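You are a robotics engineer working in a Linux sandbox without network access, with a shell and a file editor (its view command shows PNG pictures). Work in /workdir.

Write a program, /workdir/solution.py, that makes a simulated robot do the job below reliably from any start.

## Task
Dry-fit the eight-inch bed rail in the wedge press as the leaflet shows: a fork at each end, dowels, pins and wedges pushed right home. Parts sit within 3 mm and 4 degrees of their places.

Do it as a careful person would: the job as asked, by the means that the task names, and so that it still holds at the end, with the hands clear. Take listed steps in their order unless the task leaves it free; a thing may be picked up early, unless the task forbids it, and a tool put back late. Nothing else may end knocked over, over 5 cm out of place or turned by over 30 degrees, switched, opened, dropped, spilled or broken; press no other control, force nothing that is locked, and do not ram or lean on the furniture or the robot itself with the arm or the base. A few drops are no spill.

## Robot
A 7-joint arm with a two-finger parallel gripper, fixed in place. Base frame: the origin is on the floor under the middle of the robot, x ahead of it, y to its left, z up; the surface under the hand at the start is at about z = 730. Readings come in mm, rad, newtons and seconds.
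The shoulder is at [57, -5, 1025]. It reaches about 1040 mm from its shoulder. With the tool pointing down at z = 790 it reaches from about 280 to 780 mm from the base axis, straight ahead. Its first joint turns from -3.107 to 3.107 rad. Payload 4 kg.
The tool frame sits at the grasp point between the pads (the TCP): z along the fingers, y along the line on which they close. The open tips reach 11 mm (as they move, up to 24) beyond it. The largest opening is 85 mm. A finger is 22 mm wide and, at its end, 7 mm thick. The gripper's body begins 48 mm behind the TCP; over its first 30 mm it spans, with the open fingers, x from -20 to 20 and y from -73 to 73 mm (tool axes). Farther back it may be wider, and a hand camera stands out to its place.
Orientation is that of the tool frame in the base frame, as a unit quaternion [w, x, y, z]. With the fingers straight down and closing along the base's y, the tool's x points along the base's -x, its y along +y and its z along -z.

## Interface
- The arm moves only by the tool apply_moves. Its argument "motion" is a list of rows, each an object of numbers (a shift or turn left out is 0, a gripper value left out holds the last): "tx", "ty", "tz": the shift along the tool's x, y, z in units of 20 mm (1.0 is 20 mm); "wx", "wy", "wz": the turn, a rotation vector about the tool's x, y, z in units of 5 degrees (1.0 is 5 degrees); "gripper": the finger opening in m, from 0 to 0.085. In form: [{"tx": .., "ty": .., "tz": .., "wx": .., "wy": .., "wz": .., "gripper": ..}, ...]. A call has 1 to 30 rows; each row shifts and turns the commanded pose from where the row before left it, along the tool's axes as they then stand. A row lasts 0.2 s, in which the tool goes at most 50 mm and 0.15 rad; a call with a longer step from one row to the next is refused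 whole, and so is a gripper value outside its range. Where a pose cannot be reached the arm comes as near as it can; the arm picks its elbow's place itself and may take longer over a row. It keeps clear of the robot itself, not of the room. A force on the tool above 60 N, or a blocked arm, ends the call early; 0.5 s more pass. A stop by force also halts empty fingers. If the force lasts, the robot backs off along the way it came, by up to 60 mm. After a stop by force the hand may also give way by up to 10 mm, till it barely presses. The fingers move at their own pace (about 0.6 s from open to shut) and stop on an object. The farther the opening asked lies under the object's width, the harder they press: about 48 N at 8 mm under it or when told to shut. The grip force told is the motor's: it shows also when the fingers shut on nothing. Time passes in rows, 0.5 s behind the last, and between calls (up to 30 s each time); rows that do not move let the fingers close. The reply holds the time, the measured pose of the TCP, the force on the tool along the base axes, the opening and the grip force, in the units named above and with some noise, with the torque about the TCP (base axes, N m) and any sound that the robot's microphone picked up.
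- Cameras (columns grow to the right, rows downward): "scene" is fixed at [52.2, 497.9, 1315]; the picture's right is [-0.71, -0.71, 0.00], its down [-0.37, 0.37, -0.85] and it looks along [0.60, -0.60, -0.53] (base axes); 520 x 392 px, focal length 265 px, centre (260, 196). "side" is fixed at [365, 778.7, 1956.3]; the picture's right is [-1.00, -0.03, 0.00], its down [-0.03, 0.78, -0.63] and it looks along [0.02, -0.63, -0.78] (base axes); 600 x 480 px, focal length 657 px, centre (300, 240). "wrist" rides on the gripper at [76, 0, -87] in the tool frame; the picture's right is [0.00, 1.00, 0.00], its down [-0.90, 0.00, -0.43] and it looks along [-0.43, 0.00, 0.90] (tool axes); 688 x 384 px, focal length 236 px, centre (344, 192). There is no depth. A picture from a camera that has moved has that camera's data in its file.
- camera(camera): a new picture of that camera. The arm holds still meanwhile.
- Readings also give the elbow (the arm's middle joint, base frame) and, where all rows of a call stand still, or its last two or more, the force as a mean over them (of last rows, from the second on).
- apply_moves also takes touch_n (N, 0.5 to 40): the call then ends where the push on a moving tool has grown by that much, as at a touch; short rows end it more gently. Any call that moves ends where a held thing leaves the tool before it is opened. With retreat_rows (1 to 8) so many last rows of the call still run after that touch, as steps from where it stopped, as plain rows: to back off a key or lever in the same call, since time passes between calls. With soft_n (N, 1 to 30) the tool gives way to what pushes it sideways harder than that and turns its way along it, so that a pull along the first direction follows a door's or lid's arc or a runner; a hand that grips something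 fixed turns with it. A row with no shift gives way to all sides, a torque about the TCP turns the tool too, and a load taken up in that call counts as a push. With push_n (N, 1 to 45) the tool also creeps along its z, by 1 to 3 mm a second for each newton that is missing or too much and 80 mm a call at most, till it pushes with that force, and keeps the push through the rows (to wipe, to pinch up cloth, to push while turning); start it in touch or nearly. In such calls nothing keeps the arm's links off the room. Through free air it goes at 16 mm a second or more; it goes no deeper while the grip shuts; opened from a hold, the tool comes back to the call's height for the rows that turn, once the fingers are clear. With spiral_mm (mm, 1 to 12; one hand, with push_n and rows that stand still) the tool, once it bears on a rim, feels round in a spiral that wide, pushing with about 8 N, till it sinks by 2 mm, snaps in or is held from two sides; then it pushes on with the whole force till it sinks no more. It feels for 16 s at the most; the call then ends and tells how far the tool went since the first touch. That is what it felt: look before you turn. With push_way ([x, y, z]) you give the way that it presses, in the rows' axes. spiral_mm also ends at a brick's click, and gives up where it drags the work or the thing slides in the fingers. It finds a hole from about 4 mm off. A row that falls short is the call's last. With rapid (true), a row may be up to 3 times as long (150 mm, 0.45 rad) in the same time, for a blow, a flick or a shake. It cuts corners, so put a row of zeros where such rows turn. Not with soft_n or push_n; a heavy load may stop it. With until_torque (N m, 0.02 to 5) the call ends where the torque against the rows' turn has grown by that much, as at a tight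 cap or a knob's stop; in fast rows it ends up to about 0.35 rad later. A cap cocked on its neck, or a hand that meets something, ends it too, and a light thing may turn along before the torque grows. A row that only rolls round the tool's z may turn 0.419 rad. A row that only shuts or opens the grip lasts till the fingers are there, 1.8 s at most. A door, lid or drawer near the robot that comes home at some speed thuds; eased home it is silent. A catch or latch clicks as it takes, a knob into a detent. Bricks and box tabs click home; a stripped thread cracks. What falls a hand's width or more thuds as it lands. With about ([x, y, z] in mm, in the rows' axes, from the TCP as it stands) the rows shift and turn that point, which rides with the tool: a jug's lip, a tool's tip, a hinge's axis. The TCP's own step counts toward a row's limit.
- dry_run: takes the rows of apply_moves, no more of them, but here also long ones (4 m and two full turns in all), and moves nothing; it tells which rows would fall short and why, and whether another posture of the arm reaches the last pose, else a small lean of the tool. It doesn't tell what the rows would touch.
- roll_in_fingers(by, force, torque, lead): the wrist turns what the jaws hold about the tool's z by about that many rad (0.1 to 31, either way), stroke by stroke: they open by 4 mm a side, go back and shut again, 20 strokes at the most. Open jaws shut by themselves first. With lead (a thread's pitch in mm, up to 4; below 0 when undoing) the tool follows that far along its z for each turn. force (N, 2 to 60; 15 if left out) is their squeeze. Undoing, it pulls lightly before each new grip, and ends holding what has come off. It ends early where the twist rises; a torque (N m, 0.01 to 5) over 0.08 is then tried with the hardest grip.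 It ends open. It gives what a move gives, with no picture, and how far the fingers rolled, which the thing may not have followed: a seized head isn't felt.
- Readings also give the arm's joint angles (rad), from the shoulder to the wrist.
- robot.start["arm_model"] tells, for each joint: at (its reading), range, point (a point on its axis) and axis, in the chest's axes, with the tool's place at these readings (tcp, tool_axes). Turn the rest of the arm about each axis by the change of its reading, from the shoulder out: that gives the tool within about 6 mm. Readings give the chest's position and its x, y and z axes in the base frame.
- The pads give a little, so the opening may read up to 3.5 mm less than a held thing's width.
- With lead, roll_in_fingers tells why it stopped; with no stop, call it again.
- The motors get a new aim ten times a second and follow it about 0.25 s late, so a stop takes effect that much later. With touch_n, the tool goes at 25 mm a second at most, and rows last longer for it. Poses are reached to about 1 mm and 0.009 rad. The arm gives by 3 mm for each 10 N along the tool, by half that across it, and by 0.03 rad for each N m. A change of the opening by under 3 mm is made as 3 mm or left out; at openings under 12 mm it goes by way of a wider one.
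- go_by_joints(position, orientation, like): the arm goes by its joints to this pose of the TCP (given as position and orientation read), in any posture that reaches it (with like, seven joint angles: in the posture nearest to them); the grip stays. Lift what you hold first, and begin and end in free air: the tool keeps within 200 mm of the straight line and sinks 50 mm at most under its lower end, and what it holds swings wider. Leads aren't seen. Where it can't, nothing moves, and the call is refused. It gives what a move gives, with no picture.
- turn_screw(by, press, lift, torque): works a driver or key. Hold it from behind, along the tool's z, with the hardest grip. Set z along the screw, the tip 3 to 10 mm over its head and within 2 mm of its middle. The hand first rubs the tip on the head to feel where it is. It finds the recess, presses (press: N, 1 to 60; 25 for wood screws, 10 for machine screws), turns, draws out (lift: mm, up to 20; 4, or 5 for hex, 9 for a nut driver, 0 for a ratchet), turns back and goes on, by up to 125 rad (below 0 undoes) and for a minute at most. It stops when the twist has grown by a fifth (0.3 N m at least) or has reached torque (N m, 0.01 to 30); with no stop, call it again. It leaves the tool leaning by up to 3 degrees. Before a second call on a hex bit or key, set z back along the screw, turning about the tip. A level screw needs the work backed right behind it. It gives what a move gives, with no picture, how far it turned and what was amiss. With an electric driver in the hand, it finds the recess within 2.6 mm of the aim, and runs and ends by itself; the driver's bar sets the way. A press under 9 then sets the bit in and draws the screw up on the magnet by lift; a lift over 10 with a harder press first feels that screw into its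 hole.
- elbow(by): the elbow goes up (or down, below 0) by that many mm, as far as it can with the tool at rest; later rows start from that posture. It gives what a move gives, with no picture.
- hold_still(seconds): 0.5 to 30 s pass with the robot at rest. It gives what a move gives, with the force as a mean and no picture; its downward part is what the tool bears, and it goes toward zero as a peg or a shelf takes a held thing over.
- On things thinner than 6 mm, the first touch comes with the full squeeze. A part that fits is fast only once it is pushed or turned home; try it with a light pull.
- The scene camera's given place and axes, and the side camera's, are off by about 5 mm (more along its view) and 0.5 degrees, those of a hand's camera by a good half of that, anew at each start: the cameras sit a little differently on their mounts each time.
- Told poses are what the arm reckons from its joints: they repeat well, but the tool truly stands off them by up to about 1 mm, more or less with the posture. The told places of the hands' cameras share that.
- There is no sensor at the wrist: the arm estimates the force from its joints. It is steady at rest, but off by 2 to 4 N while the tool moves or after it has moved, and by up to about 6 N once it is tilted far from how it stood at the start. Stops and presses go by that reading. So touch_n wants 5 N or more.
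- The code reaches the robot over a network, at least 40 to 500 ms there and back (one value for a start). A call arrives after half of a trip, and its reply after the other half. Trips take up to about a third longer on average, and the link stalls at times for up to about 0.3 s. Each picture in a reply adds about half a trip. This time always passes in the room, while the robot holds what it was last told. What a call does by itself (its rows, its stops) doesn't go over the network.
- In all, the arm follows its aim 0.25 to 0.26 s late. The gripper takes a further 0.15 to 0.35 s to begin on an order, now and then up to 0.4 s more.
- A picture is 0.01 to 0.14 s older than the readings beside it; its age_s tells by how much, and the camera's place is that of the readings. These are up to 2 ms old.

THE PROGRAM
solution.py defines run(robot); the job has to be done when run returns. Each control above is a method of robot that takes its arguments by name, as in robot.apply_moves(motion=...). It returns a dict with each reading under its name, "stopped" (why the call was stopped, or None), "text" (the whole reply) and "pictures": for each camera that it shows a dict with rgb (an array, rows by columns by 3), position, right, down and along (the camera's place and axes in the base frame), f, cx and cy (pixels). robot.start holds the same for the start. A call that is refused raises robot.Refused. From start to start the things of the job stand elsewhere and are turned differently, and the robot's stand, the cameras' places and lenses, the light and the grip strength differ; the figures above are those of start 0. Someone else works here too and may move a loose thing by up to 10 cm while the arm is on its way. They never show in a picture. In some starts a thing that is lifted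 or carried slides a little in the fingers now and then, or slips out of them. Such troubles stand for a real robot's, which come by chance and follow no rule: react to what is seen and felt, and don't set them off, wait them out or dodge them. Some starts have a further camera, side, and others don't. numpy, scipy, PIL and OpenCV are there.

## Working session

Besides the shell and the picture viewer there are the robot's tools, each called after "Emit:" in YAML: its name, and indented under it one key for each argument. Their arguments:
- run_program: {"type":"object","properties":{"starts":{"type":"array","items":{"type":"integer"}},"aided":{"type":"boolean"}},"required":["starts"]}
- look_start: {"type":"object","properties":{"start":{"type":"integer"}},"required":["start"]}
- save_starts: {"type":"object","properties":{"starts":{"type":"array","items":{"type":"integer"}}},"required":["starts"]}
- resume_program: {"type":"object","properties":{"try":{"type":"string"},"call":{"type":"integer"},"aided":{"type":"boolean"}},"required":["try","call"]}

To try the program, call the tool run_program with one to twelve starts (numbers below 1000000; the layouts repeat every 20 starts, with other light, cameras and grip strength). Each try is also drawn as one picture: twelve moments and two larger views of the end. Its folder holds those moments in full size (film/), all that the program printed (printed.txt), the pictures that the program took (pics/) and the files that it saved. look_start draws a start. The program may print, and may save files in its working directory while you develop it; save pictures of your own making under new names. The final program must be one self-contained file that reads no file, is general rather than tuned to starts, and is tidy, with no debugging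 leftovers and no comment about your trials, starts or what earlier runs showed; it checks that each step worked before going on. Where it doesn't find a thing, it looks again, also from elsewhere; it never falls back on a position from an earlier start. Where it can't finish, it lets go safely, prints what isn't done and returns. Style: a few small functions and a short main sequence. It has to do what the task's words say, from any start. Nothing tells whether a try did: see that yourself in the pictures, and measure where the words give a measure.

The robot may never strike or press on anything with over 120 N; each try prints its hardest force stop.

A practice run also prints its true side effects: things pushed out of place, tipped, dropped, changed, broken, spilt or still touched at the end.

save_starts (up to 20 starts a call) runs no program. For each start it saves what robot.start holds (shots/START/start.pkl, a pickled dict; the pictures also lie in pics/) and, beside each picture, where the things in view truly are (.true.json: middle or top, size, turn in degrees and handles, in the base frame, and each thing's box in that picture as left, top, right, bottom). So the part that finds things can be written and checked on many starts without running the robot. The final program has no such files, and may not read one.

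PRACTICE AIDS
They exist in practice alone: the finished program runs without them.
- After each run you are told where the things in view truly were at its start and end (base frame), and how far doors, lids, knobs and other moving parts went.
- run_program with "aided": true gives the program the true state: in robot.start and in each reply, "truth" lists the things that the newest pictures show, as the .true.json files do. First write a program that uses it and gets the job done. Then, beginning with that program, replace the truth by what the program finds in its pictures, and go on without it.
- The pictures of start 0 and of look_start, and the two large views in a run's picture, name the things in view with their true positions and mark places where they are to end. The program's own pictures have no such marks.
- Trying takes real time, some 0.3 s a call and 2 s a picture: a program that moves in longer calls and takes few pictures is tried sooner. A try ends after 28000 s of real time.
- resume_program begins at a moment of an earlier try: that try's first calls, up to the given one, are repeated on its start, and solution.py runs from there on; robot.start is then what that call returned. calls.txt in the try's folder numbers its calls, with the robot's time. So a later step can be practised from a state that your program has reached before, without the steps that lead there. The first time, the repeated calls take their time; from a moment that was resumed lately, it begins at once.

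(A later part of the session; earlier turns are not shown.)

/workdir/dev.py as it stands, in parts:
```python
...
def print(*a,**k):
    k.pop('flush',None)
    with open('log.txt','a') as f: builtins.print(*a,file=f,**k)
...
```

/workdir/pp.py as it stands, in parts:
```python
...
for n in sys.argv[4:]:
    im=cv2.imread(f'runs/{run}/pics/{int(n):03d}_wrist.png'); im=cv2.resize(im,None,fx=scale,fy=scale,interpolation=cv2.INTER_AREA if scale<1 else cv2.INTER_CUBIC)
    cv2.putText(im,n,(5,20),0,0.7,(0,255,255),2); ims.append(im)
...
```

View /workdir/runs/042_start414/film.png

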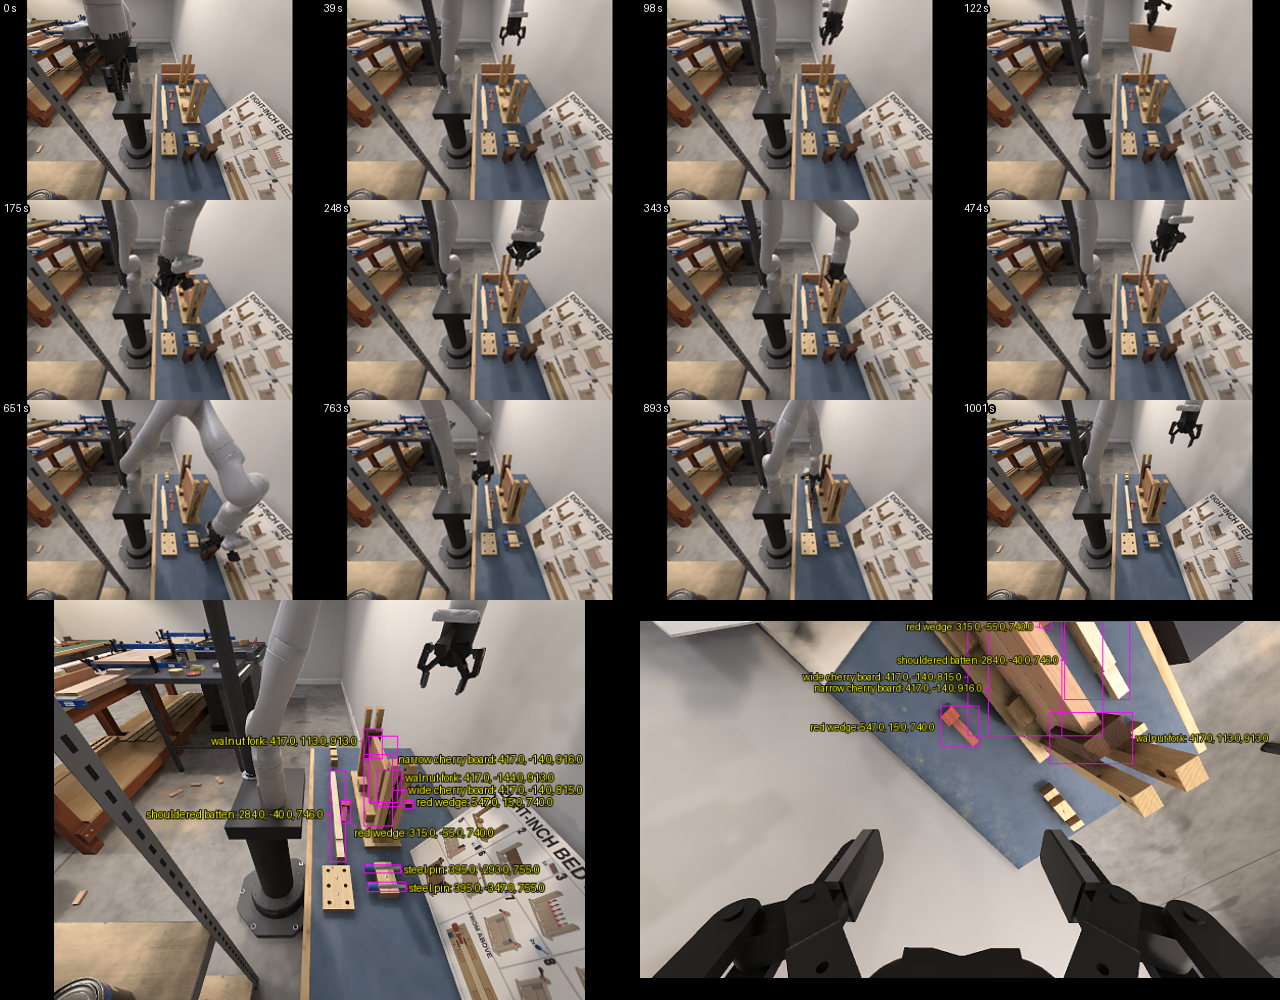

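View /workdir/runs/043_start414/film.png

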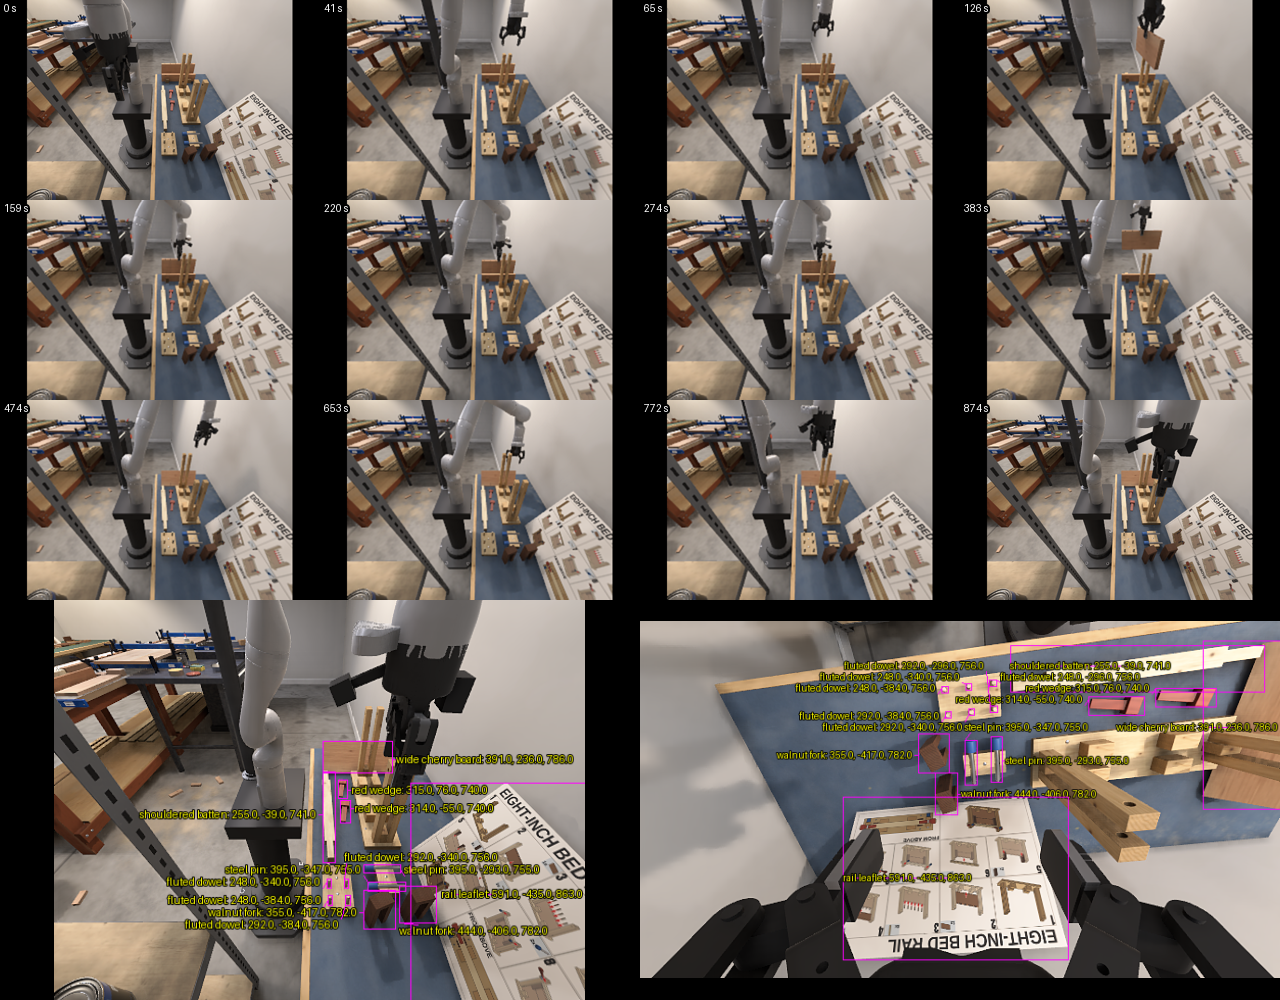

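```bash
cd /workdir; sed -n '/== 0 /,/TROUBLE 176/p' runs/043_start414/log.txt | grep -vE "ELBOW|->" | sed 's/  */ /g; s/\[ /[/g' | cut -c1-130 | head -70
```

```text
== 0 call 48 t=69.8 cpu=32
 hold wide board 1.3 [-0.06 0.04 0.06] 34
 sees 53 wide board 1.03 [0.07 0.18 -0.05 -0. 0. -0.02]
 sees 57 wide board 1.03 [0.05 -0.31 0.02 0. 0.01 0.03]
 shut 19.7 74.1 [-0.6 1.3 0.7]
 true held 63 wide board [-0.58 0.27 0.48] tilt 0
 grip 63 wide board 0.1 [0.02 0.04 -0.01 -0. 0. -0.03] 19.7
 true held 69 wide board [0.65 0.68 3.75] tilt 0
 grip 69 wide board 3.8 [0.05 -0.02 -3.66 -0. -0.04 0.03] 19.7
 SLID 69 wide board 3.8
 TROUBLE 70 the wide board met something on its way 19.7
Trying again: the wide board met something on its way.
 true held 76 wide board [0.51 3.34 23.73] tilt 3
 grip 76 wide board 24.7 [-1.05 -0.13 -24.1 0. -0.2 -0. ] 19.7
 SLID 76 wide board 24.7
 true held 78 wide board [-0.5 3.73 -0.03] tilt 3
 grip 78 wide board 0.2 [-0.19 0. 0.04 0. -0. 0. ] 19.7
 mouth [-0.25 -0.05 0.77 0.1 0.05 0.09]
 true held 80 wide board [0.17 3.85 -0.67] tilt 3
 grip 80 wide board 0.1 [-0.08 -0. 0.07 0. -0. -0. ] 19.7
 in wide board [0. 0. 0.] [-0.06 0.04 27.19 0.12 0.17 0.09] [0.8 1.6 -3.9] stopped in row 1: th
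 press 27.2/7 True [0.16 0.18 -27.23 0.09 -0.07 -0.05] [-1.23 -1.4 -7.11]
 press 27.1/13 True [0.16 -0.42 -27.13 -0.25 -0.07 -0.05] [-2.08 0.19 -12.82]
 press 27.1/18 True [0.16 0.08 -27.13 -0.02 0.04 -0.05] [-2.33 0.29 -18.32]
 press 27.1/23 True [0.16 -0.32 -27.13 0.09 0.04 -0.05] [-3.39 0.59 -22.83]
 press 26.9/28 True [0.26 -1.62 -26.92 0.21 0.04 0.07] [-4.64 -0.52 -27.84]
 true held 89 wide board [-0.92 5.12 -0.56] tilt 3
 grip 89 wide board 0.2 [-0.01 -0.06 0.09 0. -0.01 0.06] 19.7
 mouth [0.16 -0.19 -0.39 0. -0.18 0.04]
 true held 91 wide board [-0.11 4.41 -0.43] tilt 3
 grip 91 wide board 0.1 [-0.01 0.01 0.09 0. -0.01 0.01] 19.7
 in wide board [-1. 0. 0.] [-0.29 -0.86 27.32 -0.11 -0.17 0.04] [-0.6 1.8 -1.1] stopped in row 1: th
 press 27.2/4 True [0.31 0.24 -27.22 0.1 0.12 0.01] [1.44 -0.01 -4.29]
 press 27.2/10 True [0.31 0.04 -27.22 -0.01 0.12 0.01] [0.8 0.78 -10.09]
 press 27.2/16 True [0.31 -0.36 -27.22 -0.13 0.12 -0.1 ] [-0.34 0.86 -15.81]
 press 27.2/20 True [0.31 -0.46 -27.22 -0.13 0.12 -0.1 ] [-1.2 1.15 -20.12]
 press 27.2/27 True [0.51 -1.06 -27.22 -0.13 0.12 -0.1 ] [-1.83 0.84 -26.72]
 true held 100 wide board [-0.34 4.51 -0.22] tilt 4
 grip 100 wide board 0.2 [0.02 0. 0.09 0. -0.01 -0.06] 19.7
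 mouth [-1.56 0.1 -0.12 0.02 0.05 0.1 ]
 true held 102 wide board [-0.94 4.81 -0.19] tilt 4
 grip 102 wide board 0.1 [-0. -0.01 0.07 0. -0.01 -0.02] 19.7
 in wide board [1. 0. 0.] [1.28 -0.61 27.4 -0.09 0.05 0.09] [0.1 1. -3.1] stopped in row 1: th
 press 27.4/6 True [0.58 0.04 -27.42 0.07 0.12 -0.1 ] [1.56 0.19 -6.18]
 press 27.3/11 True [0.58 -0.26 -27.32 -0.05 0.12 0.01] [0.81 1.09 -10.99]
 press 27.2/17 True [0.68 -0.66 -27.22 -0.16 0.12 0.01] [-0.83 1.08 -16.51]
 press 27.4/21 True [0.58 0.04 -27.42 0.18 0.12 0.01] [-0.7 1.58 -20.51]
 press 26.9/25 True [0.57 -1.26 -26.92 0.18 0.12 0.13] [-1.05 1.58 -25.41]
 true held 111 wide board [-0.02 5.42 -0.89] tilt 4
 grip 111 wide board 0.2 [0.01 -0.03 0.1 0. -0.01 0.04] 19.7
 mouth [1.93 -0.12 -0.59 -0.08 -0.18 -0.1 ]
 true held 113 wide board [-0.94 5.09 -0.64] tilt 4
 grip 113 wide board 0.1 [-0.01 0.01 0.07 0. -0.01 0. ] 19.7
 in wide board [0. 1.1 0. ] [0.28 -0.29 27.28 -0.19 -0.18 -0.1 ] [-0.2 0.8 -2.6] stopped in row 1: th
 press 27.2/6 True [0.43 -0.52 -27.2 0. 0.16 0.09] [1.96 0.39 -5.68]
 press 27.2/9 True [0.43 -0.42 -27.2 0. 0.16 0.09] [0.71 0.18 -9.49]
 press 27.2/16 True [0.43 -0.72 -27.2 -0.11 0.04 -0.03] [0.38 0.97 -15.8 ]
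 press 27.2/20 True [0.53 -0.52 -27.2 0. 0.04 -0.03] [-0.47 1.06 -20.31]
 press 27.2/25 True [0.53 -0.62 -27.2 0. 0.04 -0.03] [0.48 1.25 -24.9 ]
 true held 122 wide board [-0.78 4.76 -0.05] tilt 4
 grip 122 wide board 0.1 [-0.02 0.02 0.06 0. -0.01 -0.02] 19.7
 mouth [-0.66 0.7 -0.41 -0.07 0.05 -0.01]
 true held 124 wide board [-0.53 4.79 -0.7 ] tilt 4
 grip 124 wide board 0.1 [-0.01 -0. 0.04 0. -0.01 -0.01] 19.7
 in wide board [0. -1.1 0. ] [0.94 -1.76 27.45 -0.17 0.05 -0.13] [-1.2 2.1 -1.4] stopped in row 1: th
 press 27.3/6 True [1.11 -0.34 -27.3 0.19 0.17 -0.02] [2.16 -0.51 -5.88]
 press 27.3/10 True [1.11 -0.54 -27.3 0.07 0.17 -0.02] [2.81 -0.51 -9.87]
 press 27.3/15 True [1.11 -0.24 -27.3 0.07 0.17 -0.02] [3.46 -0.41 -14.66]
 press 27.3/20 True [1.11 -0.54 -27.3 0.07 0.17 -0.02] [2.52 -0.12 -19.87]
 press 27.3/25 True [1.11 -0.54 -27.3 0.07 0.17 -0.02] [3.07 -0.22 -24.57]
```

```bash
cd /workdir; cat > o47.py <<'E'
import glob,re,collections,numpy as np
S=collections.defaultdict(list)
for f in sorted(glob.glob('runs/0[34]*/log.txt')):
    if int(f[5:8])<35: continue
    seq=[];kind=None
    for l in open(f):
        if m:=re.match(r'  in (\w+)',l): kind=m[1]
        if m:=re.match(r'  press (-?[\d.]+)/(-?\d+) (\w+)',l): seq.append((float(m[1]),int(m[2]),m[3]))
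        if l.startswith('==') and seq: S[kind].append((f[5:17],seq)); seq=[]
for k,v in S.items():
    e=np.array([s[-1][0] for _,s in v]); print(k,len(v),'final left pct',np.percentile(e,[0,5,25,50,75,95,100]).round(1))
    if k in('dowel','pin','wedge'):
        for r,s in sorted(v,key=lambda x:-x[1][-1][0])[:14]: print('   ',r,' '.join(f'{a}/{b}{"!" if c=="False" else ""}' for a,b,c in s[-7:]))
        for r,s in v[:6]: print('  typ',r,' '.join(f'{a}/{b}{"!" if c=="False" else ""}' for a,b,c in s[-7:]))
E
python o47.py
```

```text
dowel 153 final left pct [-3.2 -2.5 -1.5 -1.2 -0.8 -0.2  2.2]
    043_start423 6.7/2 5.4/4 4.4/7 3.8/11 3.3/15 2.8/18 2.2/21
    035_start213 7.5/5 7.4/10 7.0/17 5.9/21 5.5/25 0.6/21 0.6/26
    035_start213 7.9/7 7.1/13 6.6/17 6.1/23 5.6/27 0.3/22 0.2/28
    041_start115 7.3/8 7.3/13 6.6/20 6.3/23 5.6/29 5.2/32 0.1/1!
    035_start213 8.7/5 8.0/11 7.3/15 6.8/20 5.9/24 0.1/17 0.0/22
    035_start209 6.5/11 6.3/15 5.7/18 5.3/22 5.0/25 4.6/31 -0.1/0!
    041_start115 7.5/11 6.6/16 6.0/20 5.9/24 5.2/29 -0.1/27 -0.1/31
    035_start203 6.1/15 5.7/18 5.2/22 4.6/27 4.4/30 4.0/33 -0.2/1!
    035_start205 5.9/12 5.7/17 5.7/22 5.2/27 4.8/29 4.3/34 -0.2/2!
    035_start215 6.7/3 6.6/7 5.9/12 5.0/16 -0.1/11 -0.2/20
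    037_start208 7.1/10 6.3/14 5.8/17 5.3/20 4.9/23 -0.2/19 -0.2/25
    037_start217 6.2/17 6.0/18 5.4/21 5.1/23 4.9/28 4.5/32 -0.2/1!
    041_start115 1.6/16 7.9/2 7.6/8 6.8/12 6.0/17 0.5/12 -0.2/17
    035_start215 7.2/3 6.6/6 6.5/12 5.3/15 4.3/20 -0.2/16 -0.3/21
  typ 035_start200 6.4/7 6.0/10 5.0/14 4.5/18 3.8/21 -1.0/18 -1.0/23
  typ 035_start200 6.4/11 5.9/17 5.4/22 4.9/26 4.5/32 4.2/36 -0.6/1!
  typ 035_start200 6.7/2 6.4/6 5.4/10 3.9/10 -0.6/11 -0.7/17
  typ 035_start200 6.7/2 6.4/7 6.0/11 4.7/15 -0.6/11 -1.1/14 -1.3/20
  typ 035_start200 6.5/8 6.3/13 5.8/18 5.4/23 4.9/26 4.5/30 -0.4/2!
  typ 035_start200 7.0/9 6.2/15 5.7/20 5.0/23 4.3/27 -1.7/23 -1.8/28
pin 45 final left pct [-0.5 -0.2  0.1  0.3  0.6  1.1  1.5]
    040_start101 4.5/4 3.5/8 2.3/10 1.5/14
    035_start213 1.2/4 1.1/10
    035_start213 1.2/2 1.1/8
    041_start115 1.0/4 0.9/9
    037_start208 0.8/6 0.8/11
    035_start209 0.8/4 0.7/8
    035_start209 0.6/4 0.7/10
    035_start218 0.6/6 0.7/11
    040_start103 0.9/4 0.7/10
    040_start108 0.8/4 0.8/8 0.7/13
    041_start101 0.5/4 0.6/9
    043_start412 0.8/5 0.6/10
    037_start202 0.6/3 0.5/10
    037_start214 0.6/5 0.5/9
  typ 035_start200 0.1/4 -0.0/8 -0.0/13
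  typ 035_start200 0.5/5 0.3/8
  typ 035_start204 0.2/3 0.2/8
  typ 035_start204 0.5/5 0.3/11
  typ 035_start205 0.4/4 0.4/9
  typ 035_start205 0.1/6 0.0/11
wedge 41 final left pct [-1.  -0.4 -0.2  0.1  0.3  0.8  0.8]
    035_start211 4.0/1 1.1/1 0.7/5 0.8/9
    037_start202 3.7/0 1.1/-1 0.8/2 0.7/6 0.8/10
    043_start423 4.3/1 1.0/1 1.0/5 0.9/7 0.8/12
    040_start105 4.5/-1 1.0/0 0.8/3 0.8/8 0.7/11
    035_start213 4.2/0 1.2/0 0.8/5 0.6/9
    035_start204 4.1/-1 0.8/-1 0.7/3 0.5/8
    037_start217 4.2/-1 1.1/0 0.7/3 0.6/6 0.5/9
    035_start205 3.8/-2 0.9/-1 0.6/3 0.5/7 0.4/11
    037_start214 4.6/0 2.0/2 0.3/4 0.4/8
    043_start420 3.7/-1 0.8/0 0.5/6 0.4/9
    035_start200 3.7/0 1.2/-1 0.4/3 0.3/7 0.3/12
    035_start215 4.0/0 1.1/0 0.4/4 0.3/9
    037_start202 3.9/0 1.1/0 0.4/2 0.2/6 0.3/10
    040_start101 4.0/0 1.8/1 0.5/4 0.4/8 0.3/12
  typ 035_start200 3.5/1 1.1/0 0.3/4 0.1/7 0.1/12
  typ 035_start200 3.7/0 1.2/-1 0.4/3 0.3/7 0.3/12
  typ 035_start204 3.6/0 1.4/0 0.0/3 -0.1/7 -0.2/11
  typ 035_start204 4.1/-1 0.8/-1 0.7/3 0.5/8
  typ 035_start205 3.8/-2 0.9/-1 0.6/3 0.5/7 0.4/11
  typ 035_start205 3.9/0 1.2/1 0.0/4 -0.1/9
batten 1 final left pct [-0. -0. -0. -0. -0. -0. -0.]
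wide 1 final left pct [-0.4 -0.4 -0.4 -0.4 -0.4 -0.4 -0.4]
fork 1 final left pct [-0.3 -0.3 -0.3 -0.3 -0.3 -0.3 -0.3]
```

View /workdir/runs/042_start423/film.png

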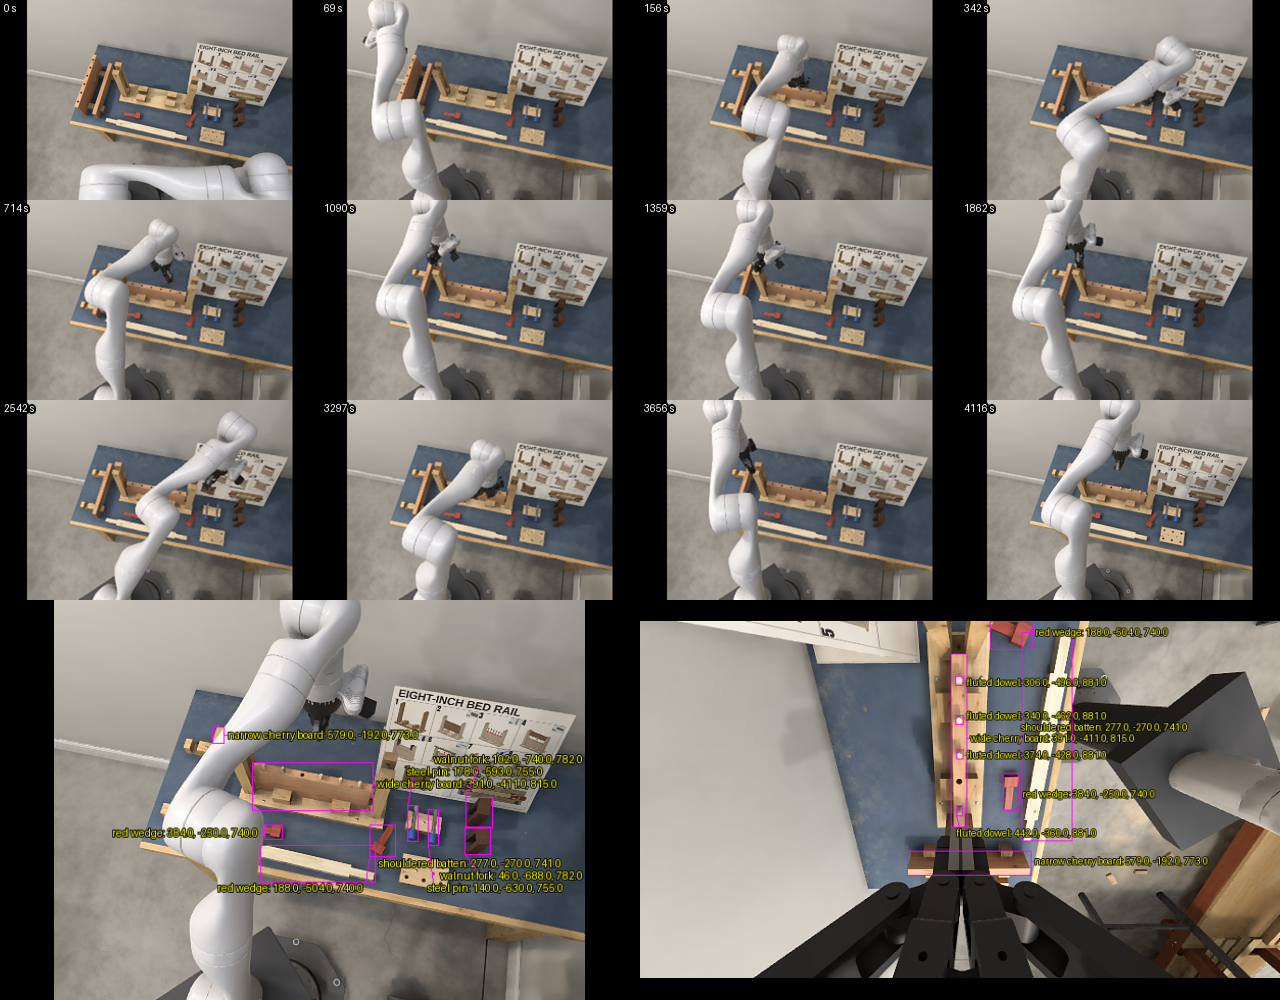

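```bash
cd /workdir; ls runs/042_start423/pics | grep wrist.png | sed 's/_wrist.png//' | sort -n | tr '\n' ' '; grep -c . runs/042_start423/calls.txt; grep camera runs/042_start423/calls.txt | awk '{printf "%s ",$1}'
```

```text
000 004 009 014 021 023 027 030 033 037 041 046 051 054 059 066 071 074 078 086 089 091 093 102 108 110 114 117 128 132 137 141 152 156 159 164 173 178 182 189 200 205 209 213 224 228 231 236 245 248 252 257 266 269 272 276 285 288 291 295 307 312 318 325 337 340 343 347 356 359 364 369 380 383 386 393 403 406 409 412 421 427 432 438 446 450 456 463 476 481 485 491 500 505 508 514 521 525 528 532 539 544 548 555 563 566 569 572 579 583 587 594 603 608 611 616 625 629 632 637 648 651 655 658 667 672 675 681 692 696 700 705 715 720 723 728 735 739 744 750 768 772 778 785 793 797 801 806 814 818 821 825 836 839 842 845 854 859 864 870 878 886 890 893 897 907 912 916 921 930 933 937 942 951 955 958 961 969 973 977 982 989 993 996 999 1006 1011 1016 1021 1032 1036 1041 1048 1056 1059 1063 1066 1074 1079 1083 1088 1095 1098 1101 1104 1112 1116 1120 1124 1134 1138 1143 1148 1156 1159 1162 1165 1174 1178 1181 1184 1191 1194 1197 1201 1208 1213 1218 1224 1235 1239 1242 1247 1255 1258 1261 1265 1272 1276 1279 1283 1292 1296 1299 1302 1313 1317 1322 1329 1341 1345 1348 1353 1363 1367 1371 1376 1388 1392 1397 1403 1412 1415 1419 1422 1432 1437 1440 1446 1454 1458 1462 1467 1476 1479 1482 1485 1493 1498 1503 1510 1521 1525 1529 1534 1542 1547 1550 1556 1564 1567 1570 1573 1580 1585 1589 1594 1603 1606 1609 1614 1623 1633 1636 1639 1642 1652 1656 1660 1665 1674 1678 1682 1686 1694 1699 1704 1709 1716 1720 1723 1726 1734 1737 1741 1746 1756 1760 1764 1768 1777 1779 1782 1785 1793 1795 1823 1825 1828 1831 1837 1839 1870 1872 1875 1878 1884 1886 1914 1916 1919 1922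 1927 1929 1957 1959 1962 1966 1971 1973 1920
3 7 11 16 18 21 24 26 29 32 36 40 43 47 52 56 59 62 69 71 73 75 82 87 89 92 95 104 108 112 116 125 129 132 136 144 148 152 158 168 172 176 180 190 193 196 201 209 212 215 220 228 231 234 237 246 249 252 255 267 271 277 284 295 298 301 304 313 316 320 325 336 339 342 348 357 360 363 366 375 380 385 391 399 403 408 415 427 432 436 442 450 455 458 464 471 475 478 481 488 493 497 503 511 514 517 520 527 531 535 541 550 555 558 563 571 575 578 583 593 596 600 603 612 617 620 626 636 640 644 649 659 663 666 671 678 682 687 693 710 714 720 727 735 739 742 747 755 759 762 766 776 779 782 785 794 799 804 810 817 825 829 832 836 846 851 855 860 868 871 875 880 889 893 896 899 906 910 914 919 926 930 933 936 943 948 952 957 968 972 977 984 992 995 998 1001 1009 1014 1018 1023 1030 1033 1036 1039 1046 1050 1054 1058 1068 1072 1077 1082 1090 1093 1096 1099 1107 1111 1114 1117 1124 1127 1130 1134 1141 1146 1151 1157 1167 1171 1174 1179 1187 1190 1193 1197 1204 1208 1211 1215 1223 1227 1230 1233 1244 1248 1253 1260 1272 1276 1279 1284 1293 1297 1301 1306 1318 1322 1327 1333 1342 1345 1349 1352 1361 1366 1369 1375 1383 1387 1391 1396 1405 1408 1411 1414 1422 1427 1432 1438 1449 1453 1457 1462 1470 1475 1478 1484 1492 1495 1498 1501 1508 1512 1516 1521 1530 1533 1536 1541 1550 1560 1563 1566 1569 1579 1583 1586 1591 1600 1604 1608 1612 1620 1625 1630 1635 1642 1646 1649 1652 1659 1662 1666 1671 1681 1685 1689 1693 1702 1704 1707 1710 1718 1720 1748 1750 1753 1756 1761 1763 1794 1796 1799 1802 1808 1810 1838 1840 1843 1846 1851 1853 1881 1883 1886 1889 1894 1896 
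```

```bash
cd /workdir && wc -l src/*.py && cat fin.sh mk.sh && ls runs | tail -30
```

```text
  198 src/a_geometry.py
  170 src/b_parts.py
  137 src/c_arm.py
  276 src/d_vision.py
  121 src/e_plan.py
  135 src/f_cell.py
  164 src/g_find.py
  308 src/h_job.py
 1509 total
cd /workdir; cat src/*.py | grep -v '#D$' > solution.py; python -c "import solution"; awk 'length>120{print FILENAME": "FNR": "length": "$0}' solution.py; wc -l solution.py; python -m pyflakes solution.py 2>/dev/null
cd /workdir; cat src/*.py dev.py ${1:-t1.py} > solution.py; python -c "import solution"
038_start307
038_start308
038_start309
038_start310
038_start311
039_start306
040_start101
040_start103
040_start105
040_start108
041_start101
041_start109
041_start112
041_start115
042_start412
042_start413
042_start414
042_start415
042_start416
042_start417
042_start418
042_start419
042_start420
042_start421
042_start422
042_start423
043_start412
043_start414
043_start420
043_start423
```

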